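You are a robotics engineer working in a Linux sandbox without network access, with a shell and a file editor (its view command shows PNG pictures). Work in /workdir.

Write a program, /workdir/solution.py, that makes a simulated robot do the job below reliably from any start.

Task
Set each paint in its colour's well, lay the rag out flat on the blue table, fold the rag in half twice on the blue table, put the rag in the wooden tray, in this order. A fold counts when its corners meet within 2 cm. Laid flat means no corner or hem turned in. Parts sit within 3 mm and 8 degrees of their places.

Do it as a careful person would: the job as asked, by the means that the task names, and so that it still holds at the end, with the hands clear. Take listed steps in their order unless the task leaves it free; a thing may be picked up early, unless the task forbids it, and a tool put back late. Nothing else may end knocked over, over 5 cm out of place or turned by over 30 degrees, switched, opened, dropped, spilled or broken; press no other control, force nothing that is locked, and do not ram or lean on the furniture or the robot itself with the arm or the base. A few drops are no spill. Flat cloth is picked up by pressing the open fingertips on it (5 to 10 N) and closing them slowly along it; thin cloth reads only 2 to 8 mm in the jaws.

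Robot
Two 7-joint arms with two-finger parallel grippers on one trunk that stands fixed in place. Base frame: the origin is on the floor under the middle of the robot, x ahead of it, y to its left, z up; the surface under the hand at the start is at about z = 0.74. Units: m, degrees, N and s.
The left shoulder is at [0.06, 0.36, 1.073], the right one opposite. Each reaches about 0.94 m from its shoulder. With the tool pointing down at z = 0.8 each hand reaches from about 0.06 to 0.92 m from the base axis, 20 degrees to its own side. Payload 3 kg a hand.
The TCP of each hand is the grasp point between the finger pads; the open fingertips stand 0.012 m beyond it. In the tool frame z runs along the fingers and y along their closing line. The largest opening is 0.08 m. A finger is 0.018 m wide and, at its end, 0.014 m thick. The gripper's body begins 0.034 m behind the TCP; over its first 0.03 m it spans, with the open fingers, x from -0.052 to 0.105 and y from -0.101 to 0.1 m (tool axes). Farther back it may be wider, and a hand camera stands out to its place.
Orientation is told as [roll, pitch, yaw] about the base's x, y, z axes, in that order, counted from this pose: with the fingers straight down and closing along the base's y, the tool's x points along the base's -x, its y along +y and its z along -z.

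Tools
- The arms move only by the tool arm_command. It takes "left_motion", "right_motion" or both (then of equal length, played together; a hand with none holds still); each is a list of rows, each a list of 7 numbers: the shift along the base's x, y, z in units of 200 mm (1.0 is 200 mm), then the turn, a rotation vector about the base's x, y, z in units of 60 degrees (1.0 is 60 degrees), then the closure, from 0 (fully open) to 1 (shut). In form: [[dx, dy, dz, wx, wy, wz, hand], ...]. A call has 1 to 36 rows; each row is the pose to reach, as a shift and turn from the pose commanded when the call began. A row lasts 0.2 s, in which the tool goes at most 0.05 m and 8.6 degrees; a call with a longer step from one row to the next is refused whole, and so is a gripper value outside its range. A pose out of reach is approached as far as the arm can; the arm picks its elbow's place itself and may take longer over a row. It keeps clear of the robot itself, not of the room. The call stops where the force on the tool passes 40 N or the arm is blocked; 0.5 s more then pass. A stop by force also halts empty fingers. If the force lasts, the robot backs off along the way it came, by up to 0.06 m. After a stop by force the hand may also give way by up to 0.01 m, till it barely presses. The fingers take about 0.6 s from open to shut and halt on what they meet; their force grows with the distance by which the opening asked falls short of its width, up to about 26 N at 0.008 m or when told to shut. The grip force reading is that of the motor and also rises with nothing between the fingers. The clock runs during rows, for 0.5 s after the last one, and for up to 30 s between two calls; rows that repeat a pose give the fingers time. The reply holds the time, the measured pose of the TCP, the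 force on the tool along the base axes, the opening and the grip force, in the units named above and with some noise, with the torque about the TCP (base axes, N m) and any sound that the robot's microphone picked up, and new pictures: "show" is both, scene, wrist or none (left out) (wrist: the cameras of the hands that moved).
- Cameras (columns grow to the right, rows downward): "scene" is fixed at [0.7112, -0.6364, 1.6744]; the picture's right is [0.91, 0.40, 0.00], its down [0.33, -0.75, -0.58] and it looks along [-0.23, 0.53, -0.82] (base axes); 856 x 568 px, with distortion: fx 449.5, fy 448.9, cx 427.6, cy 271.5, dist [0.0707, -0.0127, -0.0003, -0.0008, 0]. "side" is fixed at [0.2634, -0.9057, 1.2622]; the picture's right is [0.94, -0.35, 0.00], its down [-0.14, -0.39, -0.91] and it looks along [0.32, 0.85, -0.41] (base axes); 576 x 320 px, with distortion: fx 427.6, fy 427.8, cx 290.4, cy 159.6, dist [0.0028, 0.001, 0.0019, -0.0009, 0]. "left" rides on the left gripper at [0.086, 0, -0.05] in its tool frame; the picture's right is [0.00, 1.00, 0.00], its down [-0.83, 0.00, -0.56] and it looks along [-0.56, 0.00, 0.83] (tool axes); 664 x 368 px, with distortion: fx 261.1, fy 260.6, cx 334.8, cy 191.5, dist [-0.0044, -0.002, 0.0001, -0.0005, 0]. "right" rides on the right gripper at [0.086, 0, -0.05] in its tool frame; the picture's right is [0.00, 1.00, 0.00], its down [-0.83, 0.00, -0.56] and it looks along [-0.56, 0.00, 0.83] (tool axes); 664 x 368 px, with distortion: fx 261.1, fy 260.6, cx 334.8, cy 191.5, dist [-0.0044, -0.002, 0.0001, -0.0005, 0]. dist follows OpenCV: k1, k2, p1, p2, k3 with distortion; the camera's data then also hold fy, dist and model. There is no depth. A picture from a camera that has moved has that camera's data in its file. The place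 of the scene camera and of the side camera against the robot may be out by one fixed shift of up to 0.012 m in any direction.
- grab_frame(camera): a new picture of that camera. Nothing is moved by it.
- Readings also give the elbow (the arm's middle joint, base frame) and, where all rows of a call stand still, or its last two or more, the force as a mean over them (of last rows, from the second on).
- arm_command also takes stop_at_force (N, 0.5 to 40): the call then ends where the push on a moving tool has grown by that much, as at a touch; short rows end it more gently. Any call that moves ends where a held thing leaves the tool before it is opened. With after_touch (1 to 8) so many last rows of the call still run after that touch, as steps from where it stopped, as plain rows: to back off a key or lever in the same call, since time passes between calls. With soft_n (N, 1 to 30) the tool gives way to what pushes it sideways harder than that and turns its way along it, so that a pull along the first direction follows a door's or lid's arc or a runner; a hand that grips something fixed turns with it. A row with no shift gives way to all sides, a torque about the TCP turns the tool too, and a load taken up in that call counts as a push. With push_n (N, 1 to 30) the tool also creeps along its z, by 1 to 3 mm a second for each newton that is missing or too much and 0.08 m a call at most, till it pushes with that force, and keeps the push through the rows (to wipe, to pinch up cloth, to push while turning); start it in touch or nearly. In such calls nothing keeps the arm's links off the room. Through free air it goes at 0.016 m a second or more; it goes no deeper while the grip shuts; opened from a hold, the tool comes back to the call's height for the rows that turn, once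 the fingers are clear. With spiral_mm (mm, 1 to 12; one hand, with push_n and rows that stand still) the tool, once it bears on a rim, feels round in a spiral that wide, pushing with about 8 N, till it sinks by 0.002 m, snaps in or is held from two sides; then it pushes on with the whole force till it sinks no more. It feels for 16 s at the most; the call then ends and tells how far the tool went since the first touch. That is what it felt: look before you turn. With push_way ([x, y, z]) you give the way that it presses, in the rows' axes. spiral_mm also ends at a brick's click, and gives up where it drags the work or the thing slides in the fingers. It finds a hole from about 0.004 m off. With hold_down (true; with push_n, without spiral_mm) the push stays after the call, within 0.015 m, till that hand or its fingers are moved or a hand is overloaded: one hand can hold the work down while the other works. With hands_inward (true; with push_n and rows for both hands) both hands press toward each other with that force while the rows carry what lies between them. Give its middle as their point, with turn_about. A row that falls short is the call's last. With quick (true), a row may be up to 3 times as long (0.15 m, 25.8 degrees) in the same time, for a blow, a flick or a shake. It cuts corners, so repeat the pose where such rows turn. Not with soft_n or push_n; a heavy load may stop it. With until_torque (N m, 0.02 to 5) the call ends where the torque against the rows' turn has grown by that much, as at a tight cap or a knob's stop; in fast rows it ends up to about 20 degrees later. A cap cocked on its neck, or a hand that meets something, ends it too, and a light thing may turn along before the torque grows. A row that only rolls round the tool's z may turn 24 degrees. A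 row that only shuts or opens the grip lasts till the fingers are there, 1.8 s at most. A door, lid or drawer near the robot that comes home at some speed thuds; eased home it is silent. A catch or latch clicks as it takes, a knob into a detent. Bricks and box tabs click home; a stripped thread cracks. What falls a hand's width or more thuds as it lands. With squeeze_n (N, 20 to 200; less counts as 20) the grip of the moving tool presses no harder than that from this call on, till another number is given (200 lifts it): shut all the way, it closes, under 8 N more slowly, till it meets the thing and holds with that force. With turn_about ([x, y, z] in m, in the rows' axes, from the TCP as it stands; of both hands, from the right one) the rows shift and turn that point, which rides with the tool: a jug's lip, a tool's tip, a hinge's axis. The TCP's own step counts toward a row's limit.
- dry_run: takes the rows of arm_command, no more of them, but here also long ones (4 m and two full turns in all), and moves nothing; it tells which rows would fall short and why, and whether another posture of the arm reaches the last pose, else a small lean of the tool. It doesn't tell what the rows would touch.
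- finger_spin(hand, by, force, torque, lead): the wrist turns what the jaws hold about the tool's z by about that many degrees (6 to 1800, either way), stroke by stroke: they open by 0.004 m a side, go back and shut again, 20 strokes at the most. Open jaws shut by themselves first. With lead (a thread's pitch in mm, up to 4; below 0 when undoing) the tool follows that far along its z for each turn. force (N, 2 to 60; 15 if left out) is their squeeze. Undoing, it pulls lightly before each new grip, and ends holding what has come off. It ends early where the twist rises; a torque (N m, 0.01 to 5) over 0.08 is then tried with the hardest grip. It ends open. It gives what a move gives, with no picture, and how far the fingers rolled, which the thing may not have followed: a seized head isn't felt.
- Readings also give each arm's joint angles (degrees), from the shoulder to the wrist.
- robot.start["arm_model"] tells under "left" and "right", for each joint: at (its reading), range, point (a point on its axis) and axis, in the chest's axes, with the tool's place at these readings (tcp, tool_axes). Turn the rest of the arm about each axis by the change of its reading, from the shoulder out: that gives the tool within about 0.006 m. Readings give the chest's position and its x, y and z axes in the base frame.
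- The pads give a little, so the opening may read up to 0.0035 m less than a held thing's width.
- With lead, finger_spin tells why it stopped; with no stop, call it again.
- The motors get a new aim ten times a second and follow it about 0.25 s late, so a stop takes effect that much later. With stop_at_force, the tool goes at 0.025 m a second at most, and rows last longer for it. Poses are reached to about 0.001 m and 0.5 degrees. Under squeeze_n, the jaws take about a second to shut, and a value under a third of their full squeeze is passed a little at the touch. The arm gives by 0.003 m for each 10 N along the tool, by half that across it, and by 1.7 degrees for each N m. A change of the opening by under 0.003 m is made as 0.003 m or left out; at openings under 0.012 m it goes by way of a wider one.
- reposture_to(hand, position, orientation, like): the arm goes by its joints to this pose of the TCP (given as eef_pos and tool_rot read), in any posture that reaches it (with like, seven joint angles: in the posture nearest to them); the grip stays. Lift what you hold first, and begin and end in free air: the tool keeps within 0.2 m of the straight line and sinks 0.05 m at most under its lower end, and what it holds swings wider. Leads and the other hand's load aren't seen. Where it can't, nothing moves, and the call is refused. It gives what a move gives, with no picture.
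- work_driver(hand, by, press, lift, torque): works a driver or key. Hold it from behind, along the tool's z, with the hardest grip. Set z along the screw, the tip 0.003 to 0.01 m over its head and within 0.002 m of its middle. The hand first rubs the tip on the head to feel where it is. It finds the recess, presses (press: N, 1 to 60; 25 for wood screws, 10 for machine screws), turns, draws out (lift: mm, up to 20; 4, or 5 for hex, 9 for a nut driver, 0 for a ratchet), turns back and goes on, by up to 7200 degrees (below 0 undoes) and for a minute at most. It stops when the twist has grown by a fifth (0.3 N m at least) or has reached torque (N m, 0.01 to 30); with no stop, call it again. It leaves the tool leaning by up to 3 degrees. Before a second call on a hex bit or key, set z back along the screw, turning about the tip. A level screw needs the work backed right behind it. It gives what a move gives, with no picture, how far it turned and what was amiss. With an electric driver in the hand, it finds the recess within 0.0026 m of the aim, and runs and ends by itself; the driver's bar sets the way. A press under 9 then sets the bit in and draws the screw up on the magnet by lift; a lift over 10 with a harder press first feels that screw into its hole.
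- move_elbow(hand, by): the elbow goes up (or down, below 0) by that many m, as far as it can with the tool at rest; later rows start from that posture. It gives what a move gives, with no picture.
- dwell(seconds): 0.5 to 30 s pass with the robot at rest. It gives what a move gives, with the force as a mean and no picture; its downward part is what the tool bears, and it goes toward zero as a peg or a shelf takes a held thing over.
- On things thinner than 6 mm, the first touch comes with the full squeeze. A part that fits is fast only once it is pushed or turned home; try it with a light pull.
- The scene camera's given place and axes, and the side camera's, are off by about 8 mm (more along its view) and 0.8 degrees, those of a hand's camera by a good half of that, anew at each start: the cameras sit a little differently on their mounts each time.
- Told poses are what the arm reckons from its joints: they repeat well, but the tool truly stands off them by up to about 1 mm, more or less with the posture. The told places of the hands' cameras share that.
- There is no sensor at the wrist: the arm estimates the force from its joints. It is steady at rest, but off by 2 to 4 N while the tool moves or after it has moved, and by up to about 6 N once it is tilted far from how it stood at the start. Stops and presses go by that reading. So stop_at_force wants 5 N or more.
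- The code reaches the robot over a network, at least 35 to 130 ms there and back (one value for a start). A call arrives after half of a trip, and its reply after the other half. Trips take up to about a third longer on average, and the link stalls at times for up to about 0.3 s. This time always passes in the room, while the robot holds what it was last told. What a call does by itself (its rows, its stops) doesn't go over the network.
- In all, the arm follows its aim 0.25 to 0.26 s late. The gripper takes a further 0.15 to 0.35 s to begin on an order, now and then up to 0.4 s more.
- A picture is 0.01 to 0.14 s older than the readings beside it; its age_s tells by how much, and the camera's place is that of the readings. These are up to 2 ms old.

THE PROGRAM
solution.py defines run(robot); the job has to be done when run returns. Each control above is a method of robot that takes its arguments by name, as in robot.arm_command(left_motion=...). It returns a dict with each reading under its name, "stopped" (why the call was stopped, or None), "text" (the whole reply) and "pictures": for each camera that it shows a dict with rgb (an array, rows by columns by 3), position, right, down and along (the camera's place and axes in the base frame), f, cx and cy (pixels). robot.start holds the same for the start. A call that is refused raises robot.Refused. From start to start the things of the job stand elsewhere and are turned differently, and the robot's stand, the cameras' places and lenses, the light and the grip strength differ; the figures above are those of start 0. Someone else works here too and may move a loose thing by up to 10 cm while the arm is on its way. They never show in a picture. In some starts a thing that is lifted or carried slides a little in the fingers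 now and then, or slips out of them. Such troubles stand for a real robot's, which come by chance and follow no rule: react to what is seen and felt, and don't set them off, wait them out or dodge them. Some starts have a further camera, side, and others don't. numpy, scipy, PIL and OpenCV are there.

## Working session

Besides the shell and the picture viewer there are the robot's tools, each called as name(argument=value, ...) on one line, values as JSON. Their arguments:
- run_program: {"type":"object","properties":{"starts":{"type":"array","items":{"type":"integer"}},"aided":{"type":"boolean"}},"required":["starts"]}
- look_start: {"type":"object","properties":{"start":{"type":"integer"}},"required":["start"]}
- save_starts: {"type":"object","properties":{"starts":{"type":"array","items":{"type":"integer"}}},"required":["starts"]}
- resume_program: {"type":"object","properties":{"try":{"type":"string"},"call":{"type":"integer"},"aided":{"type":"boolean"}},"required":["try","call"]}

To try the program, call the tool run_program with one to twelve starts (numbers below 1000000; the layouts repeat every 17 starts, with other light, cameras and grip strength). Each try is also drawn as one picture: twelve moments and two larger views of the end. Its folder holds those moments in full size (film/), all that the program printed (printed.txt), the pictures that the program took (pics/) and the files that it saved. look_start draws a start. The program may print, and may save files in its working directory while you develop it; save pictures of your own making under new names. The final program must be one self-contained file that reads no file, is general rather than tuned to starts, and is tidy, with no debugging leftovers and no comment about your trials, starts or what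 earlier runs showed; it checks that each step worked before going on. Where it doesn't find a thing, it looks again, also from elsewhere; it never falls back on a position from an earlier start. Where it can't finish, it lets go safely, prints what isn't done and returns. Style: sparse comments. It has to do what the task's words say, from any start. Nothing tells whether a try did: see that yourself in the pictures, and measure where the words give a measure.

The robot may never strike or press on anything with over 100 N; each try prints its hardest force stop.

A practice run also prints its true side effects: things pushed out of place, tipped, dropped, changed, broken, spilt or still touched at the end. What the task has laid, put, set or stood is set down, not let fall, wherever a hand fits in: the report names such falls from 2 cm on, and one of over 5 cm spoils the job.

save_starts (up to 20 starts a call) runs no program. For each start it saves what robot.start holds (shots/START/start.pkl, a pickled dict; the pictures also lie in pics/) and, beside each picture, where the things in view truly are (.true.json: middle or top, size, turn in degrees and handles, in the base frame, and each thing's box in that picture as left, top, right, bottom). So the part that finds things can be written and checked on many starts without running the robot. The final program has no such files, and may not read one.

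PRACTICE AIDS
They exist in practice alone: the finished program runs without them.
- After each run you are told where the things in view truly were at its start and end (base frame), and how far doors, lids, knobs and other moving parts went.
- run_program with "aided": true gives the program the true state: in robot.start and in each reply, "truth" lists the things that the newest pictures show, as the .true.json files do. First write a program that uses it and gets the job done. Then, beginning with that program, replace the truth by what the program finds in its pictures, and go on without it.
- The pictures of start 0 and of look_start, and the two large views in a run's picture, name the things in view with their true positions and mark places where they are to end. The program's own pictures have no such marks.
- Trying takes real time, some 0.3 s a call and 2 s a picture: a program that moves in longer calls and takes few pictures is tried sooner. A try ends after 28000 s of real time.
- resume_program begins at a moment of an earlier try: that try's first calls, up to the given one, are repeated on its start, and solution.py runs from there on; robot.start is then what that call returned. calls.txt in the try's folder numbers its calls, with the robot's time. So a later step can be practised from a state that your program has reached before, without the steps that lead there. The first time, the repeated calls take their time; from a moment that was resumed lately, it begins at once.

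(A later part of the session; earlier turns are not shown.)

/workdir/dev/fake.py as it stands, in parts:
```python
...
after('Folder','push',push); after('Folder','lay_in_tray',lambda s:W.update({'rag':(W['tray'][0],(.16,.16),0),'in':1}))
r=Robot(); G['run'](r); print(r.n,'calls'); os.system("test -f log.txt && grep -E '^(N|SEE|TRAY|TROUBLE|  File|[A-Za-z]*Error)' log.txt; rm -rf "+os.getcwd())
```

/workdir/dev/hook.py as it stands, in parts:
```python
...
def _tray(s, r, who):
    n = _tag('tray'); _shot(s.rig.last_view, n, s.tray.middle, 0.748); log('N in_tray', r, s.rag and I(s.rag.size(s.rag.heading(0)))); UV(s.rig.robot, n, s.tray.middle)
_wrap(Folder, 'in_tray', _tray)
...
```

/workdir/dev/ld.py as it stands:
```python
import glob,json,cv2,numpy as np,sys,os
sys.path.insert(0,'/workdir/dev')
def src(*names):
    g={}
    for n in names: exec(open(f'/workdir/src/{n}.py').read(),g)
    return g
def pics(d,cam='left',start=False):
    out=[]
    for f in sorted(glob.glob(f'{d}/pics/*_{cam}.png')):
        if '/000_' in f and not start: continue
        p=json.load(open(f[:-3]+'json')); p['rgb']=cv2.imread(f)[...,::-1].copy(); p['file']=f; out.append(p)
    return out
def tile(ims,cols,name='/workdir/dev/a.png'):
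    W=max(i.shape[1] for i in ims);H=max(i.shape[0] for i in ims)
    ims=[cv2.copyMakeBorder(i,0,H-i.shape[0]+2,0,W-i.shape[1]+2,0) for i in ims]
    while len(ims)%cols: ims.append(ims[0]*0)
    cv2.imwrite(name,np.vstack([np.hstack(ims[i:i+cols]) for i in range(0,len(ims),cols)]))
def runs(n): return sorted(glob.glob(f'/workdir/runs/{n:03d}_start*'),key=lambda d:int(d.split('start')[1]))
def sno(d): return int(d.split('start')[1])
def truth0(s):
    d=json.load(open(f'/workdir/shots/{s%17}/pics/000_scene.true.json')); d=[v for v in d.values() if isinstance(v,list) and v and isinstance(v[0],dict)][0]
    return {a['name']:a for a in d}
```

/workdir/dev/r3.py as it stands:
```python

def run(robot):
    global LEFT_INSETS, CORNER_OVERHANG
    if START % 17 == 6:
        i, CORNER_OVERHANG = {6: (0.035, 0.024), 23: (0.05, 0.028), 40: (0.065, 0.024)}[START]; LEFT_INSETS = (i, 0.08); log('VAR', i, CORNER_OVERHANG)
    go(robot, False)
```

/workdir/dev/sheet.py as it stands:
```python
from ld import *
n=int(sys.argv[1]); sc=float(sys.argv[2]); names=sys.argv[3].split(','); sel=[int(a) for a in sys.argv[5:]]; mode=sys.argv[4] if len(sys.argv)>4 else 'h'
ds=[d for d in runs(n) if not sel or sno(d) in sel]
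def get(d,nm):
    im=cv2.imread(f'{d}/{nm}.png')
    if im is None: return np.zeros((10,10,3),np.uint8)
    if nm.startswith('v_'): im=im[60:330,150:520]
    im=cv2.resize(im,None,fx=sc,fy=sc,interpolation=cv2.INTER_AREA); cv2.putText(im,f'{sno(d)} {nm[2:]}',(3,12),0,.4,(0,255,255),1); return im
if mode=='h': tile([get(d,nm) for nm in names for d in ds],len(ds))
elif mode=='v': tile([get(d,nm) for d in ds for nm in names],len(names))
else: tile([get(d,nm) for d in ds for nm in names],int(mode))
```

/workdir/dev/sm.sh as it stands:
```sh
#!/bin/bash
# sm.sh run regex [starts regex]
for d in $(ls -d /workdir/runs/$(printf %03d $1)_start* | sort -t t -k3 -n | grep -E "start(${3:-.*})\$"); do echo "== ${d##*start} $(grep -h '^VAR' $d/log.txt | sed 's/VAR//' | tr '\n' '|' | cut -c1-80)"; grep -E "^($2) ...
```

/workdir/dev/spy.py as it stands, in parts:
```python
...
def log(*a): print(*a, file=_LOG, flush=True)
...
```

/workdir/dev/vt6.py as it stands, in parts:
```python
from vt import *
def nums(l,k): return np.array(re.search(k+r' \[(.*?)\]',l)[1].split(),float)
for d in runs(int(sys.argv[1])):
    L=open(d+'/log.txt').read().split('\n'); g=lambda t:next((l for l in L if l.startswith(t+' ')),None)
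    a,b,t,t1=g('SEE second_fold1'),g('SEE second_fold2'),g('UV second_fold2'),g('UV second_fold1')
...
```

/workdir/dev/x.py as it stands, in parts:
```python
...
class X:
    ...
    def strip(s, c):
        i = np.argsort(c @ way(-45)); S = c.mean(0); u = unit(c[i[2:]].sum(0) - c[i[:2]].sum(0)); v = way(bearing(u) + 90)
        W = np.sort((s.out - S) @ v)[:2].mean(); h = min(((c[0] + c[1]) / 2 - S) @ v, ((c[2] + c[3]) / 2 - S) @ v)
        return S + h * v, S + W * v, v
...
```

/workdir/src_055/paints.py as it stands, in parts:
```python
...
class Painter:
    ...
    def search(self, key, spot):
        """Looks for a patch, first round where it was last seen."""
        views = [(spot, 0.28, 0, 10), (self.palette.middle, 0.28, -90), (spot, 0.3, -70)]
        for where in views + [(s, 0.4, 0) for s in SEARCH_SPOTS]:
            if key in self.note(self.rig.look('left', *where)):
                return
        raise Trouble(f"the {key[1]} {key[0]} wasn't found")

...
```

run_program(starts=[2,3,4,6,7,9,10,12,14,16,23,40], aided=true)

```text
start 2: the program ran to its end; ended at 430 s after 230 calls; force stops 0; side effects: none; picture: runs/057_start2/film.png
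truly, at the start (base frame, m): enamel palette middle [0.778, 0.439, 0.745], turned 165.0 degrees; paint pan middle [0.573, 0.366, 0.751], turned -85.0 degrees; paint pan middle [0.582, 0.273, 0.751], turned -80.0 degrees; paint pan middle [0.564, 0.458, 0.751], turned -90.0 degrees; paint pan middle [0.569, 0.412, 0.751], turned -80.0 degrees; paint pan middle [0.577, 0.32, 0.751], turned -90.0 degrees; rag middle [0.717, 0.095, 0.752], its own corners [[0.575, 0.195, 0.741], [0.58, 0.019, 0.744], [0.859, -0.027, 0.741], [0.854, 0.186, 0.741]], 57% lying open; blue table top [0.845, 0.09, 0.74], turned 90.0 degrees; cloth tray top [0.777, -0.135, 0.745], turned -116.0 degrees; grey paint tray middle [0.573, 0.366, 0.745], turned -85.0 degrees; wooden tray middle [0.777, -0.135, 0.755], turned -116.0 degrees
truly, at the end (base frame, m): enamel palette middle [0.778, 0.439, 0.745], turned 165.0 degrees; paint pan middle [0.573, 0.366, 0.751], turned -85.0 degrees; paint pan middle [0.582, 0.273, 0.751], turned -80.0 degrees; paint pan middle [0.564, 0.458, 0.751], turned -90.0 degrees; paint pan middle [0.569, 0.412, 0.751], turned -80.0 degrees; paint pan middle [0.577, 0.32, 0.751], turned -90.0 degrees; rag middle [0.774, -0.13, 0.75], its own corners [[0.667, -0.167, 0.748], [0.68, -0.176, 0.751], [0.679, -0.169, 0.759], [0.671, -0.166, 0.746]], 27% lying open; blue table top [0.845, 0.09, 0.74], turned 90.0 degrees; cloth tray top [0.781, -0.128, 0.745], turned -115.0 degrees; grey paint tray middle [0.573, 0.366, 0.745], turned -85.0 degrees
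Done

start 3: the program ran to its end; ended at 423 s after 222 calls; force stops 0; side effects: none; picture: runs/057_start3/film.png
truly, at the start (base frame, m): enamel palette middle [0.725, 0.496, 0.745], turned 147.0 degrees; paint pan middle [0.518, 0.484, 0.751], turned -90.0 degrees; paint pan middle [0.518, 0.391, 0.751], turned -85.0 degrees; paint pan middle [0.518, 0.577, 0.751], turned -95.0 degrees; paint pan middle [0.518, 0.53, 0.751], turned -85.0 degrees; paint pan middle [0.518, 0.438, 0.751], turned -95.0 degrees; rag middle [0.667, 0.194, 0.75], its own corners [[0.526, 0.294, 0.741], [0.529, 0.12, 0.744], [0.814, 0.073, 0.741], [0.804, 0.285, 0.741]], 59% lying open; blue table top [0.795, 0.19, 0.74], turned 90.0 degrees; cloth tray top [0.716, -0.063, 0.745], turned -87.0 degrees; wooden tray middle [0.716, -0.063, 0.755], turned -87.0 degrees; grey paint tray middle [0.518, 0.484, 0.745], turned -90.0 degrees
truly, at the end (base frame, m): enamel palette middle [0.725, 0.496, 0.745], turned 147.0 degrees; paint pan middle [0.518, 0.484, 0.751], turned -90.0 degrees; paint pan middle [0.518, 0.391, 0.751], turned -85.0 degrees; paint pan middle [0.518, 0.577, 0.751], turned -95.0 degrees; paint pan middle [0.518, 0.53, 0.751], turned -85.0 degrees; paint pan middle [0.518, 0.438, 0.751], turned -95.0 degrees; rag middle [0.709, -0.063, 0.751], its own corners [[0.637, -0.15, 0.75], [0.638, -0.14, 0.751], [0.638, -0.138, 0.758], [0.636, -0.145, 0.746]], 26% lying open; blue table top [0.795, 0.19, 0.74], turned 90.0 degrees; cloth tray top [0.714, -0.06, 0.745], turned -87.0 degrees; grey paint tray middle [0.518, 0.484, 0.745], turned -90.0 degrees
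Done

start 4: the program ran to its end; ended at 443 s after 224 calls; force stops 0; side effects: none; picture: runs/057_start4/film.png
truly, at the start (base frame, m): enamel palette middle [0.721, 0.623, 0.745], turned 96.0 degrees; paint pan middle [0.531, 0.595, 0.751], turned -88.0 degrees; paint pan middle [0.535, 0.502, 0.751], turned -83.0 degrees; paint pan middle [0.527, 0.688, 0.751], turned -93.0 degrees; paint pan middle [0.529, 0.641, 0.751], turned -83.0 degrees; paint pan middle [0.533, 0.548, 0.751], turned -93.0 degrees; rag middle [0.667, 0.294, 0.75], its own corners [[0.526, 0.394, 0.741], [0.529, 0.22, 0.744], [0.814, 0.173, 0.741], [0.804, 0.385, 0.741]], 59% lying open; blue table top [0.795, 0.29, 0.74], turned 90.0 degrees; cloth tray top [0.633, 0.043, 0.745], turned -120.0 degrees; wooden tray middle [0.633, 0.043, 0.755], turned -120.0 degrees; grey paint tray middle [0.531, 0.595, 0.745], turned -88.0 degrees
truly, at the end (base frame, m): enamel palette middle [0.721, 0.623, 0.745], turned 96.0 degrees; paint pan middle [0.531, 0.595, 0.751], turned -88.0 degrees; paint pan middle [0.535, 0.502, 0.751], turned -83.0 degrees; paint pan middle [0.527, 0.688, 0.751], turned -93.0 degrees; paint pan middle [0.529, 0.641, 0.751], turned -83.0 degrees; paint pan middle [0.533, 0.548, 0.751], turned -93.0 degrees; rag middle [0.624, 0.035, 0.751], its own corners [[0.515, 0.002, 0.751], [0.524, 0.007, 0.752], [0.526, 0.008, 0.758], [0.515, 0.013, 0.746]], 28% lying open; blue table top [0.795, 0.29, 0.74], turned 90.0 degrees; cloth tray top [0.635, 0.04, 0.745], turned -120.0 degrees; grey paint tray middle [0.531, 0.595, 0.745], turned -88.0 degrees
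Done

start 6: the program ran to its end; ended at 430 s after 241 calls; force stops 0; side effects: none; picture: runs/057_start6/film.png
truly, at the start (base frame, m): enamel palette middle [0.499, 0.372, 0.745], turned 59.0 degrees; paint pan middle [0.314, 0.455, 0.751], turned -86.0 degrees; paint pan middle [0.321, 0.362, 0.751], turned -81.0 degrees; paint pan middle [0.307, 0.547, 0.751], turned -91.0 degrees; paint pan middle [0.31, 0.501, 0.751], turned -81.0 degrees; paint pan middle [0.317, 0.408, 0.751], turned -91.0 degrees; rag middle [0.467, 0.144, 0.75], its own corners [[0.326, 0.244, 0.741], [0.329, 0.07, 0.744], [0.614, 0.023, 0.741], [0.604, 0.235, 0.741]], 59% lying open; blue table top [0.595, 0.14, 0.74], turned 90.0 degrees; cloth tray top [0.512, -0.154, 0.745], turned -74.0 degrees; wooden tray middle [0.512, -0.154, 0.755], turned -74.0 degrees; grey paint tray middle [0.314, 0.455, 0.745], turned -86.0 degrees
truly, at the end (base frame, m): enamel palette middle [0.499, 0.372, 0.745], turned 59.0 degrees; paint pan middle [0.314, 0.455, 0.751], turned -86.0 degrees; paint pan middle [0.321, 0.362, 0.751], turned -81.0 degrees; paint pan middle [0.307, 0.547, 0.751], turned -91.0 degrees; paint pan middle [0.31, 0.501, 0.751], turned -81.0 degrees; paint pan middle [0.317, 0.408, 0.751], turned -91.0 degrees; rag middle [0.52, -0.155, 0.75], its own corners [[0.477, -0.252, 0.749], [0.475, -0.25, 0.751], [0.459, -0.245, 0.758], [0.464, -0.251, 0.746]], 28% lying open; blue table top [0.595, 0.14, 0.74], turned 90.0 degrees; cloth tray top [0.514, -0.154, 0.745], turned -74.0 degrees; grey paint tray middle [0.314, 0.455, 0.745], turned -86.0 degrees; wooden tray middle [0.514, -0.154, 0.755], turned -74.0 degrees
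Done

start 7: the program ran to its end; ended at 412 s after 214 calls; force stops 0; side effects: none; picture: runs/057_start7/film.png
truly, at the start (base frame, m): enamel palette middle [0.63, 0.363, 0.745], turned -29.0 degrees; paint pan middle [0.429, 0.368, 0.751], turned -81.0 degrees; paint pan middle [0.444, 0.276, 0.751], turned -76.0 degrees; paint pan middle [0.414, 0.459, 0.751], turned -86.0 degrees; paint pan middle [0.422, 0.413, 0.751], turned -76.0 degrees; paint pan middle [0.437, 0.322, 0.751], turned -86.0 degrees; rag middle [0.567, 0.094, 0.751], its own corners [[0.426, 0.194, 0.741], [0.43, 0.019, 0.744], [0.714, -0.027, 0.741], [0.704, 0.186, 0.741]], 58% lying open; blue table top [0.695, 0.09, 0.74], turned 90.0 degrees; cloth tray top [0.587, -0.158, 0.745], turned -114.0 degrees; grey paint tray middle [0.429, 0.368, 0.745], turned -81.0 degrees; wooden tray middle [0.587, -0.158, 0.755], turned -114.0 degrees
truly, at the end (base frame, m): enamel palette middle [0.63, 0.363, 0.745], turned -29.0 degrees; paint pan middle [0.429, 0.368, 0.751], turned -81.0 degrees; paint pan middle [0.444, 0.276, 0.751], turned -76.0 degrees; paint pan middle [0.414, 0.459, 0.751], turned -86.0 degrees; paint pan middle [0.422, 0.413, 0.751], turned -76.0 degrees; paint pan middle [0.437, 0.322, 0.751], turned -86.0 degrees; rag middle [0.581, -0.171, 0.75], its own corners [[0.482, -0.216, 0.751], [0.485, -0.212, 0.752], [0.483, -0.206, 0.759], [0.477, -0.212, 0.746]], 27% lying open; blue table top [0.695, 0.09, 0.74], turned 90.0 degrees; cloth tray top [0.59, -0.163, 0.745], turned -115.0 degrees; grey paint tray middle [0.429, 0.368, 0.745], turned -81.0 degrees; wooden tray middle [0.59, -0.163, 0.755], turned -115.0 degrees
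Done

start 9: the program ran to its end; ended at 424 s after 220 calls; force stops 0; side effects: none; picture: runs/057_start9/film.png
truly, at the start (base frame, m): enamel palette middle [0.653, 0.397, 0.745], turned -96.0 degrees; paint pan middle [0.494, 0.487, 0.751], turned -103.0 degrees; paint pan middle [0.473, 0.396, 0.751], turned -98.0 degrees; paint pan middle [0.516, 0.577, 0.751], turned -108.0 degrees; paint pan middle [0.505, 0.532, 0.751], turned -98.0 degrees; paint pan middle [0.484, 0.441, 0.751], turned -108.0 degrees; rag middle [0.617, 0.144, 0.75], its own corners [[0.476, 0.244, 0.741], [0.479, 0.07, 0.744], [0.764, 0.023, 0.741], [0.754, 0.235, 0.741]], 59% lying open; blue table top [0.745, 0.14, 0.74], turned 90.0 degrees; cloth tray top [0.62, -0.118, 0.745], turned -122.0 degrees; wooden tray middle [0.62, -0.118, 0.755], turned -122.0 degrees; grey paint tray middle [0.494, 0.487, 0.745], turned -103.0 degrees
truly, at the end (base frame, m): enamel palette middle [0.653, 0.397, 0.745], turned -96.0 degrees; paint pan middle [0.494, 0.487, 0.751], turned -103.0 degrees; paint pan middle [0.473, 0.396, 0.751], turned -98.0 degrees; paint pan middle [0.516, 0.577, 0.751], turned -108.0 degrees; paint pan middle [0.505, 0.532, 0.751], turned -98.0 degrees; paint pan middle [0.484, 0.441, 0.751], turned -108.0 degrees; rag middle [0.617, -0.118, 0.75], its own corners [[0.506, -0.14, 0.747], [0.512, -0.146, 0.751], [0.515, -0.141, 0.759], [0.514, -0.141, 0.746]], 27% lying open; blue table top [0.745, 0.14, 0.74], turned 90.0 degrees; cloth tray top [0.625, -0.121, 0.745], turned -123.0 degrees; grey paint tray middle [0.494, 0.487, 0.745], turned -103.0 degrees; wooden tray middle [0.625, -0.121, 0.755], turned -123.0 degrees
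Done

start 10: the program ran to its end; ended at 419 s after 222 calls; force stops 0; side effects: none; picture: runs/057_start10/film.png
truly, at the start (base frame, m): enamel palette middle [0.577, 0.557, 0.745], turned 84.0 degrees; paint pan middle [0.419, 0.531, 0.751], turned -83.0 degrees; paint pan middle [0.43, 0.439, 0.751], turned -78.0 degrees; paint pan middle [0.408, 0.623, 0.751], turned -88.0 degrees; paint pan middle [0.414, 0.577, 0.751], turned -78.0 degrees; paint pan middle [0.425, 0.485, 0.751], turned -88.0 degrees; rag middle [0.567, 0.244, 0.75], its own corners [[0.426, 0.344, 0.741], [0.429, 0.17, 0.744], [0.714, 0.123, 0.741], [0.704, 0.335, 0.741]], 59% lying open; blue table top [0.695, 0.24, 0.74], turned 90.0 degrees; cloth tray top [0.636, -0.047, 0.745], turned -86.0 degrees; wooden tray middle [0.636, -0.047, 0.755], turned -86.0 degrees; grey paint tray middle [0.419, 0.531, 0.745], turned -83.0 degrees
truly, at the end (base frame, m): enamel palette middle [0.577, 0.557, 0.745], turned 84.0 degrees; paint pan middle [0.419, 0.531, 0.751], turned -83.0 degrees; paint pan middle [0.43, 0.439, 0.751], turned -78.0 degrees; paint pan middle [0.408, 0.623, 0.751], turned -88.0 degrees; paint pan middle [0.414, 0.577, 0.751], turned -78.0 degrees; paint pan middle [0.425, 0.485, 0.751], turned -88.0 degrees; rag middle [0.629, -0.047, 0.754], its own corners [[0.57, -0.136, 0.747], [0.571, -0.127, 0.75], [0.57, -0.126, 0.754], [0.566, -0.132, 0.746]], 26% lying open; blue table top [0.695, 0.24, 0.74], turned 90.0 degrees; cloth tray top [0.638, -0.043, 0.745], turned -86.0 degrees; grey paint tray middle [0.419, 0.531, 0.745], turned -83.0 degrees
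Done

start 12: the program ran to its end; ended at 442 s after 224 calls; force stops 0; side effects: none; picture: runs/057_start12/film.png
truly, at the start (base frame, m): enamel palette middle [0.667, 0.545, 0.745], turned -101.0 degrees; paint pan middle [0.533, 0.552, 0.751], turned -87.0 degrees; paint pan middle [0.538, 0.459, 0.751], turned -82.0 degrees; paint pan middle [0.528, 0.645, 0.751], turned -92.0 degrees; paint pan middle [0.53, 0.598, 0.751], turned -82.0 degrees; paint pan middle [0.535, 0.505, 0.751], turned -92.0 degrees; rag middle [0.667, 0.244, 0.75], its own corners [[0.525, 0.344, 0.741], [0.529, 0.17, 0.744], [0.814, 0.123, 0.741], [0.804, 0.336, 0.741]], 59% lying open; blue table top [0.795, 0.24, 0.74], turned 90.0 degrees; cloth tray top [0.75, -0.062, 0.745], turned -97.0 degrees; grey paint tray middle [0.533, 0.552, 0.745], turned -87.0 degrees; wooden tray middle [0.75, -0.062, 0.755], turned -97.0 degrees
truly, at the end (base frame, m): enamel palette middle [0.667, 0.545, 0.745], turned -101.0 degrees; paint pan middle [0.533, 0.552, 0.751], turned -87.0 degrees; paint pan middle [0.538, 0.459, 0.751], turned -82.0 degrees; paint pan middle [0.528, 0.645, 0.751], turned -92.0 degrees; paint pan middle [0.53, 0.598, 0.751], turned -82.0 degrees; paint pan middle [0.535, 0.505, 0.751], turned -92.0 degrees; rag middle [0.74, -0.073, 0.753], its own corners [[0.659, -0.147, 0.748], [0.672, -0.144, 0.75], [0.663, -0.138, 0.754], [0.658, -0.147, 0.746]], 27% lying open; blue table top [0.795, 0.24, 0.74], turned 90.0 degrees; cloth tray top [0.749, -0.061, 0.745], turned -97.0 degrees; grey paint tray middle [0.533, 0.552, 0.745], turned -87.0 degrees
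Done

start 14: the program ran to its end; ended at 426 s after 222 calls; force stops 0; side effects: none; picture: runs/057_start14/film.png
truly, at the start (base frame, m): enamel palette middle [0.63, 0.506, 0.745], turned 105.0 degrees; paint pan middle [0.443, 0.534, 0.751], turned -98.0 degrees; paint pan middle [0.429, 0.442, 0.751], turned -93.0 degrees; paint pan middle [0.456, 0.626, 0.751], turned -103.0 degrees; paint pan middle [0.449, 0.58, 0.751], turned -93.0 degrees; paint pan middle [0.436, 0.488, 0.751], turned -103.0 degrees; rag middle [0.567, 0.245, 0.752], its own corners [[0.426, 0.344, 0.741], [0.43, 0.169, 0.744], [0.705, 0.124, 0.741], [0.703, 0.336, 0.741]], 57% lying open; blue table top [0.695, 0.24, 0.74], turned 90.0 degrees; cloth tray top [0.544, 0.02, 0.745], turned -88.0 degrees; wooden tray middle [0.544, 0.02, 0.755], turned -88.0 degrees; grey paint tray middle [0.443, 0.534, 0.745], turned -98.0 degrees
truly, at the end (base frame, m): enamel palette middle [0.63, 0.506, 0.745], turned 105.0 degrees; paint pan middle [0.443, 0.534, 0.751], turned -98.0 degrees; paint pan middle [0.429, 0.442, 0.751], turned -93.0 degrees; paint pan middle [0.456, 0.626, 0.751], turned -103.0 degrees; paint pan middle [0.449, 0.58, 0.751], turned -93.0 degrees; paint pan middle [0.436, 0.488, 0.751], turned -103.0 degrees; rag middle [0.538, 0.015, 0.75], its own corners [[0.469, -0.068, 0.748], [0.469, -0.064, 0.751], [0.464, -0.06, 0.759], [0.463, -0.068, 0.746]], 27% lying open; blue table top [0.695, 0.24, 0.74], turned 90.0 degrees; cloth tray top [0.542, 0.023, 0.745], turned -88.0 degrees; grey paint tray middle [0.443, 0.534, 0.745], turned -98.0 degrees
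Done

start 16: the program ran to its end; ended at 439 s after 224 calls; force stops 0; side effects: none; picture: runs/057_start16/film.png
truly, at the start (base frame, m): enamel palette middle [0.633, 0.579, 0.745], turned -103.0 degrees; paint pan middle [0.483, 0.574, 0.751], turned -86.0 degrees; paint pan middle [0.49, 0.481, 0.751], turned -81.0 degrees; paint pan middle [0.476, 0.666, 0.751], turned -91.0 degrees; paint pan middle [0.479, 0.62, 0.751], turned -81.0 degrees; paint pan middle [0.486, 0.527, 0.751], turned -91.0 degrees; rag middle [0.616, 0.246, 0.754], its own corners [[0.476, 0.337, 0.741], [0.481, 0.172, 0.746], [0.752, 0.115, 0.741], [0.751, 0.337, 0.741]], 57% lying open; blue table top [0.745, 0.24, 0.74], turned 90.0 degrees; cloth tray top [0.59, 0.034, 0.745], turned -67.0 degrees; wooden tray middle [0.59, 0.034, 0.755], turned -67.0 degrees; grey paint tray middle [0.483, 0.574, 0.745], turned -86.0 degrees
truly, at the end (base frame, m): enamel palette middle [0.633, 0.579, 0.745], turned -103.0 degrees; paint pan middle [0.483, 0.574, 0.751], turned -86.0 degrees; paint pan middle [0.49, 0.481, 0.751], turned -81.0 degrees; paint pan middle [0.476, 0.666, 0.751], turned -91.0 degrees; paint pan middle [0.479, 0.62, 0.751], turned -81.0 degrees; paint pan middle [0.486, 0.527, 0.751], turned -91.0 degrees; rag middle [0.591, 0.03, 0.75], its own corners [[0.545, -0.076, 0.748], [0.544, -0.068, 0.751], [0.542, -0.058, 0.76], [0.546, -0.067, 0.746]], 27% lying open; blue table top [0.745, 0.24, 0.74], turned 90.0 degrees; cloth tray top [0.592, 0.035, 0.745], turned -68.0 degrees; grey paint tray middle [0.483, 0.574, 0.745], turned -86.0 degrees
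Done

start 23: the program ran to its end; ended at 411 s after 234 calls; force stops 0; side effects: none; picture: runs/057_start23/film.png
truly, at the start (base frame, m): enamel palette middle [0.499, 0.372, 0.745], turned 59.0 degrees; paint pan middle [0.314, 0.455, 0.751], turned -86.0 degrees; paint pan middle [0.32, 0.362, 0.751], turned -81.0 degrees; paint pan middle [0.307, 0.548, 0.751], turned -91.0 degrees; paint pan middle [0.31, 0.501, 0.751], turned -81.0 degrees; paint pan middle [0.317, 0.409, 0.751], turned -91.0 degrees; rag middle [0.467, 0.144, 0.75], its own corners [[0.325, 0.244, 0.741], [0.329, 0.07, 0.744], [0.614, 0.023, 0.741], [0.604, 0.236, 0.741]], 59% lying open; blue table top [0.595, 0.14, 0.74], turned 90.0 degrees; cloth tray top [0.512, -0.154, 0.745], turned -74.0 degrees; wooden tray middle [0.512, -0.154, 0.755], turned -74.0 degrees; grey paint tray middle [0.314, 0.455, 0.745], turned -86.0 degrees
truly, at the end (base frame, m): enamel palette middle [0.499, 0.372, 0.745], turned 59.0 degrees; paint pan middle [0.314, 0.455, 0.751], turned -86.0 degrees; paint pan middle [0.32, 0.362, 0.751], turned -81.0 degrees; paint pan middle [0.307, 0.548, 0.751], turned -91.0 degrees; paint pan middle [0.31, 0.501, 0.751], turned -81.0 degrees; paint pan middle [0.317, 0.409, 0.751], turned -91.0 degrees; rag middle [0.383, 0.027, 0.745], its own corners [[0.232, 0.16, 0.712], [0.264, -0.152, 0.741], [0.535, -0.016, 0.749], [0.531, 0.174, 0.741]], 75% lying open; blue table top [0.595, 0.14, 0.74], turned 90.0 degrees; cloth tray top [0.513, -0.148, 0.745], turned -75.0 degrees; grey paint tray middle [0.314, 0.455, 0.745], turned -86.0 degrees; wooden tray middle [0.513, -0.148, 0.755], turned -75.0 degrees
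Stopped: the rag didn't come through the folds and the carrying
Not done: fold the rag twice, put the rag in the wooden tray

start 40: the program ran to its end; ended at 412 s after 241 calls; force stops 0; side effects: none; picture: runs/057_start40/film.png
truly, at the start (base frame, m): enamel palette middle [0.499, 0.372, 0.745], turned 59.0 degrees; paint pan middle [0.314, 0.455, 0.751], turned -86.0 degrees; paint pan middle [0.32, 0.362, 0.751], turned -81.0 degrees; paint pan middle [0.307, 0.548, 0.751], turned -91.0 degrees; paint pan middle [0.31, 0.501, 0.751], turned -81.0 degrees; paint pan middle [0.317, 0.409, 0.751], turned -91.0 degrees; rag middle [0.467, 0.144, 0.75], its own corners [[0.325, 0.244, 0.741], [0.329, 0.07, 0.744], [0.614, 0.023, 0.741], [0.604, 0.236, 0.741]], 59% lying open; blue table top [0.595, 0.14, 0.74], turned 90.0 degrees; cloth tray top [0.512, -0.154, 0.745], turned -74.0 degrees; wooden tray middle [0.512, -0.154, 0.755], turned -74.0 degrees; grey paint tray middle [0.314, 0.455, 0.745], turned -86.0 degrees
truly, at the end (base frame, m): enamel palette middle [0.499, 0.372, 0.745], turned 59.0 degrees; paint pan middle [0.314, 0.455, 0.751], turned -86.0 degrees; paint pan middle [0.32, 0.362, 0.751], turned -81.0 degrees; paint pan middle [0.307, 0.548, 0.751], turned -91.0 degrees; paint pan middle [0.31, 0.501, 0.751], turned -81.0 degrees; paint pan middle [0.317, 0.409, 0.751], turned -91.0 degrees; rag middle [0.515, -0.153, 0.75], its own corners [[0.472, -0.247, 0.76], [0.47, -0.246, 0.761], [0.461, -0.244, 0.764], [0.468, -0.24, 0.746]], 28% lying open; blue table top [0.595, 0.14, 0.74], turned 90.0 degrees; cloth tray top [0.51, -0.157, 0.745], turned -74.0 degrees; grey paint tray middle [0.314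, 0.455, 0.745], turned -86.0 degrees; wooden tray middle [0.51, -0.157, 0.755], turned -74.0 degrees
Done
```

```bash
cd /workdir && cat > dev/res.py <<'E'
from ld import *
import re
def nums(l,k): return np.array(re.search(k+r' \[(.*?)\]',l)[1].split(),float)
def rel(l,ref=3):
    P=np.array([nums(l,' u'),nums(l,' v'),nums(l,' z')]).T; return P
f=lambda a:','.join('%d'%x for x in a)
for d in runs(int(sys.argv[1])):
    L=open(d+'/log.txt').read().split('\n'); o=[str(sno(d))]; last=''; uv=''
    for l in L:
        if l.startswith('VAR'): o.append('<'+l[4:]+'>')
        if l.startswith('N table'): o.append('e'+l.split()[2])
        if l.startswith('UV'): uv=l
        if l.startswith('N shut') and ' None ' in l: o.append('MISS:'+l.split()[1][5:])
        elif l.startswith('N shut') and ' 45 ' not in l: o.append('s'+l.split()[2])
        if l.startswith('N first_fold') and uv: P=rel(uv); o.append('F1 '+f(P[0]-P[3])+' '+f(P[1]-P[2])+('' if 'True' in l else ' NO'))
        if l.startswith('N second_fold') and uv: P=rel(uv); o.append('| F2 '+' '.join(f(P[i]-P[3]) for i in range(3))+' ='+uv.split('max ')[1].split()[0]+('' if 'True' in l else ' NO'))
        if l.startswith('N in_tray'): last=l
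        elif l.startswith('UV tray'):
            P=rel(l); P[:,:2]=P[:,:2]@np.array([[1,-1],[1,1]])/-2**.5; o.append('| T '+' '.join(f(P[i]-P[3]) for i in range(3))+' ='+l.split('max ')[1].split()[0]+('' if 'True' in last else ' NO '+last[10:]))
        if re.search(r'STOP.*(40 N|block|left the)|TEXT.*reach.*\(row',l): o.append('{'+re.sub(r'\(the readings.*|stopped in | hand out of reach, approached as far as the arm can:|the force on the tool passed its limit at ','',l.strip())[:90]+'}')
        if l.startswith(('TROUBLE','  File')) or re.match('[A-Za-z]*Error',l): o.append('!! '+l[:120])
        if l.startswith('N time'): o.append('t%d'%float(l.split()[2]))
    print(' '.join(o))
E
cd dev; python res.py 57
```

```text
2 e495 F1 -1,0,8 -1,-2,5 | F2 0,0,7 5,7,8 0,4,13 =13 | T 3,0,2 -4,12,7 -6,6,13 =15 t429
3 e446 F1 -3,2,9 0,4,2 | F2 4,2,6 0,3,7 -1,3,11 =11 | T 4,4,4 -3,-2,5 -4,-3,12 =14 t422
4 e446 F1 -6,5,8 3,6,1 | F2 7,6,6 2,7,7 1,9,11 =14 | T 3,10,5 -5,8,6 -8,8,12 =16 t443
6 <0.035 0.024> e245 s31 F1 -14,5,4 -8,0,6 s31 | F2 4,14,3 6,16,4 0,8,12 =17 s32 | T -5,11,3 -5,9,5 -2,-6,12 =20 t430
7 e345 F1 -7,3,11 -2,2,2 | F2 3,7,7 2,7,9 -1,4,13 =13 | T -3,4,4 -7,2,6 -7,-3,13 =15 t412
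9 e396 F1 4,3,1 0,2,2 | F2 3,-4,2 10,3,4 7,2,12 =14 | T 8,-2,1 3,3,5 0,0,13 =14 t423
10 e345 F1 -5,4,2 2,6,2 | F2 5,5,1 0,3,5 0,4,13 =13 | T 0,6,2 -6,0,5 -6,0,9 =12 t418
12 e445 F1 -2,-1,9 -7,0,4 | F2 -1,1,7 0,10,5 -5,2,12 =13 | T 0,0,2 -12,6,3 -7,-3,8 =13 t441
14 e345 F1 -7,3,6 -3,3,4 | F2 3,7,2 1,7,5 -1,4,11 =11 | T -4,5,2 -7,2,5 -5,-4,13 =14 t425
16 e395 F1 -2,4,8 6,2,3 | F2 5,2,6 4,2,8 -3,5,15 =16 | T 7,2,2 1,0,5 -7,-5,14 =20 t439
23 <0.05 0.028> e246 MISS:first_fold1 F1 -316,-4,-11 -309,-2,1 NO {TEXT left row 5 (row 5: the arm would meet the robot's body; short by 0.01 m and 0.0 degre} {TEXT left row 1 (row 1: the arm would meet the robot's body; short by 0.006 m and 0.0 degr} {TEXT right row 1 (row 1: the arm would meet the robot's body; short by 0.015 m and 0.0 deg} MISS:first_fold2 F1 -315,-4,-11 -319,-1,1 NO !! TROUBLE the rag didn't come through the folds and the carrying t411
40 <0.065 0.024> e246 s31 F1 -11,0,8 -5,5,4 s31 | F2 0,11,3 3,12,5 0,6,11 =13 s32 | T 4,7,15 3,4,15 6,-3,19 =20 t412
```

```bash
cd /workdir; dev/sm.sh 57 'N |UV (first_fold|shut|draw_on)' '23' | cut -c1-125 | head -30; cd dev; python sheet.py 57 0.7 v_scoop1_l,v_scoop2_l,v_scoop3_l,v_scoop5_r,v_scoop6_r v 6 23 40 16
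```

```text
== 23  0.05 0.028|
table 246 lane 0 end -555
draw_on_table1 u [79 83 368 358] v [244 70 23 236] z [1 4 1 1] max 363 top 43
draw_on_table2 u [170 164 470 471] v [178 -131 -159 156] z [1 5 3 3] max 451 top 17
lay_flat None
first_fold1 u [-19 -22 295 297] v [161 -157 -158 162] z [-10 3 1 1] max 451 top 7
align [0 -2]
shut_first_fold1 None 0.08 798
shut_first_fold1 u [-19 -13 296 297] v [158 -159 -157 162] z [-10 2 1 1] max 446 top 8
first_fold False
draw_on_table3 u [-19 -13 296 297] v [158 -159 -157 162] z [-10 2 1 1] max 446 top 8
draw_on_table4 u [45 56 370 360] v [147 -153 -155 164] z [1 2 2 1] max 443 top 16
lay_flat None
first_fold2 u [-20 -21 299 295] v [160 -158 -157 164] z [-10 2 1 1] max 451 top 6
align [1 2]
 TEXT left row 5 (row 5: the arm would meet the robot's body; short by 0.01 m and 0.0 degrees)
 TEXT left row 1 (row 1: the arm would meet the robot's body; short by 0.006 m and 0.0 degrees)
 TEXT right row 1 (row 1: the arm would meet the robot's body; short by 0.015 m and 0.0 degrees)
shut_first_fold2 None 0.078 775
shut_first_fold2 u [-20 -20 299 295] v [160 -158 -157 164] z [-10 2 1 1] max 450 top 6
first_fold False
TROUBLE the rag didn't come through the folds and the carrying
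time 411.0 217 711[ WARN:0@0.055] global loadsave.cpp:275 findDecoder imread_('/workdir/runs/057_start23/v_scoop5_r.png'): can't open/read file: check file path/integrity
[ WARN:0@0.055] global loadsave.cpp:275 findDecoder imread_('/workdir/runs/057_start23/v_scoop6_r.png'): can't open/read file: check file path/integrity
```

View /workdir/dev/a.png

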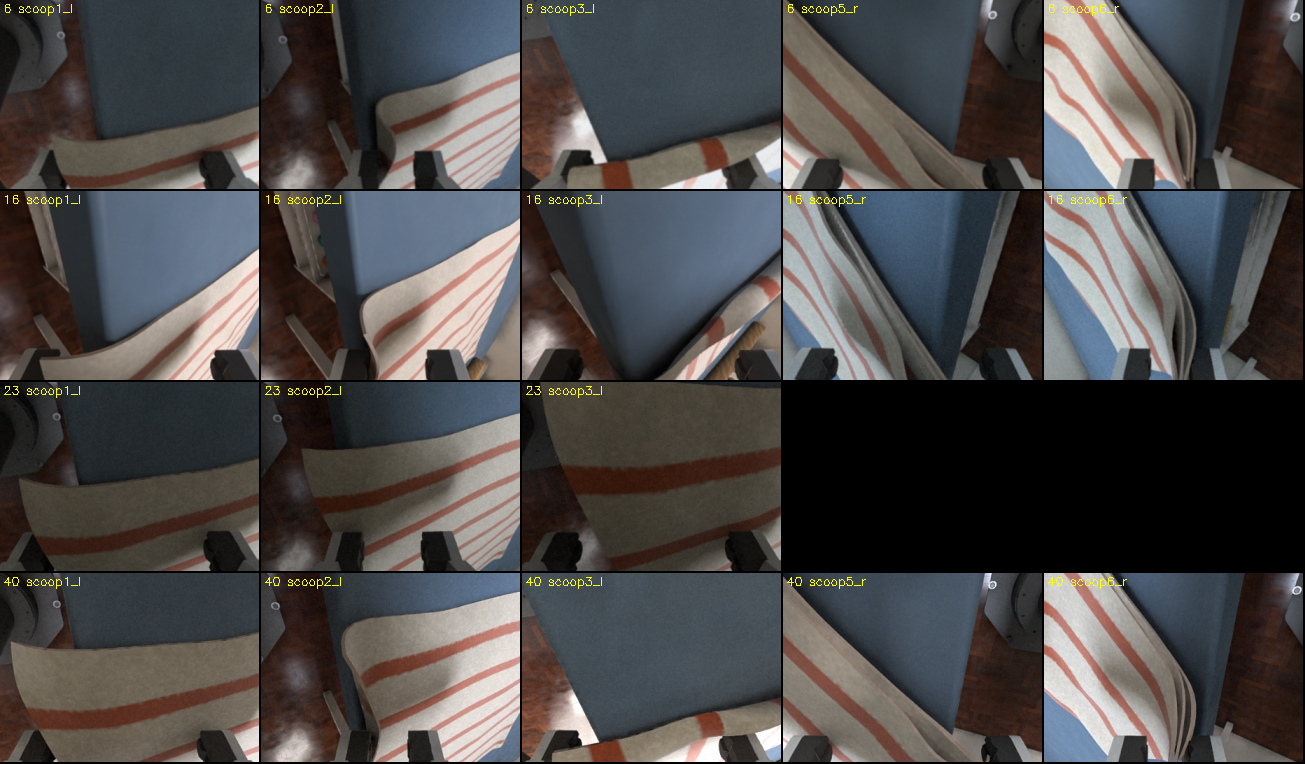

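```bash
cd /workdir && awk '/^N align/{n++} n==2' runs/057_start23/log.txt | head -42 | grep -v ' pic ' | sed -E 's/F=\[[^]]*\] //; s/gf=[0-9.]+ //' | cut -c1-150
```

```text
N align [1 2]
>> scoop from first_fold
#186 t=355.9 (2s) 8 
    l [0.5849, 0.1317, 0.9118] [0.1, 0.0, -90.0] gap=0.065 q=[-25, 25, 50, 121, -28, 45, -48]
    r [0.5849, -0.1981, 0.9119] [0.1, 0.1, 90.0] gap=0.0656 q=[-46, 30, 65, 125, -38, 48, -47]
#187 t=358.8 (2s) reposture_to hand=left position=[0.5848492424049175, 0.13232184606699687, 0.9118198051533947] orientation=[45.000000000000014, -1.27
    l [0.5847, 0.1321, 0.9121] [45.1, -0.1, -90.2] gap=0.065 q=[26, 14, -5, 130, -115, 15, 42]
#188 t=361.8 (3s) reposture_to hand=right position=[0.5848492424049175, -0.1970923674953765, 0.9118198051533947] orientation=[-45.000000000000014, -1.
    r [0.5848, -0.1968, 0.9119] [-44.9, -0.2, 90.2] gap=0.0656 q=[15, 12, -1, 132, -129, 12, 50]
#189 t=365.3 (2s) 8 
    l [0.2453, 0.0824, 0.8047] [19.9, 0.1, -90.0] gap=0.078 q=[39, 6, 12, 161, -90, 17, 49]
    r [0.2458, -0.147, 0.8045] [-20.1, 0.2, 90.1] gap=0.0775 q=[29, 2, 13, 167, -107, 14, 57]
#190 t=366.8 (2s) 6 
    l [0.2517, 0.0826, 0.7437] [19.9, 0.1, -90.1] gap=0.078 q=[41, 21, 9, 152, -110, 20, 68]
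    r [0.2611, -0.1474, 0.7431] [-20.0, 0.2, 90.1] gap=0.0775 q=[27, 19, 14, 158, -125, 21, 74]
    TEXT left hand out of reach, approached as far as the arm can: row 5 (row 5: the arm would meet the robot's body; short by 0.01 m and 0.0 degrees)
#193 t=368.6 (1s) 23 
    l [0.2518, 0.0826, 0.7436] [19.9, 0.1, -90.0] gap=0.078 q=[41, 21, 9, 152, -110, 20, 68]
    r [0.26, -0.1472, 0.7431] [-20.1, 0.2, 90.1] gap=0.0775 q=[27, 19, 14, 158, -125, 22, 74]
    TEXT left hand out of reach, approached as far as the arm can: row 1 (row 1: the arm would meet the robot's body; short by 0.006 m and 0.0 degrees
    TEXT right hand out of reach, approached as far as the arm can: row 1 (row 1: the arm would meet the robot's body; short by 0.015 m and 0.0 degree
#194 t=369.8 (1s) 3 
    l [0.2518, 0.0826, 0.7436] [19.9, 0.1, -90.0] gap=0.078 q=[41, 21, 9, 152, -110, 20, 68]
#195 t=371.7 (2s) 7 
    l [0.2517, 0.0825, 0.8999] [19.8, 0.1, -90.0] gap=0.078 q=[50, -19, 6, 171, -42, 22, 4]
#196 t=372.9 (1s) 3 
    r [0.26, -0.1472, 0.7431] [-20.1, 0.2, 90.1] gap=0.0775 q=[27, 19, 14, 158, -125, 22, 74]
#197 t=377.0 (4s) 7 
    r [0.261, -0.1484, 0.899] [-20.1, 0.0, 89.7] gap=0.0775 q=[152, 34, -108, 157, -134, -26, 95]
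#198 t=379.5 (2s) reposture_to hand=left position=[0.45, 0.42, 1.0] orientation=[0.0, 0.0, -59.99999999999999] like=[-5, -15, 0, 145, 0, 50, -60]
    l [0.4497, 0.4201, 0.9996] [0.0, -0.2, -60.1] gap=0.078 q=[-5, -21, -4, 152, -2, 49, -68]
#199 t=385.0 (4s) reposture_to hand=right position=[0.45, -0.42, 1.0] orientation=[0.0, 0.0, 59.99999999999999] like=[-5, -15, 0, 145, 0, 50, -60]
    r [0.4508, -0.4208, 0.9993] [0.1, -0.2, 60.1] gap=0.0775 q=[-5, -21, -4, 152, -2, 49, -68]
N shut_first_fold2 None 0.078 0.0775
UV shut_first_fold2 u [-20 -20 299 295] v [ 160 -158 -157  164] z [-10   2   1   1] max 450 top 6 open 1.0
N first_fold False
TROUBLE the rag didn't come through the folds and the carrying
#201 t=386.2 (1s) 3 
    l [0.4498, 0.4198, 0.9996] [0.0, -0.1, -60.1] gap=0.078 q=[-5, -21, -4, 152, -2, 49, -67]
```

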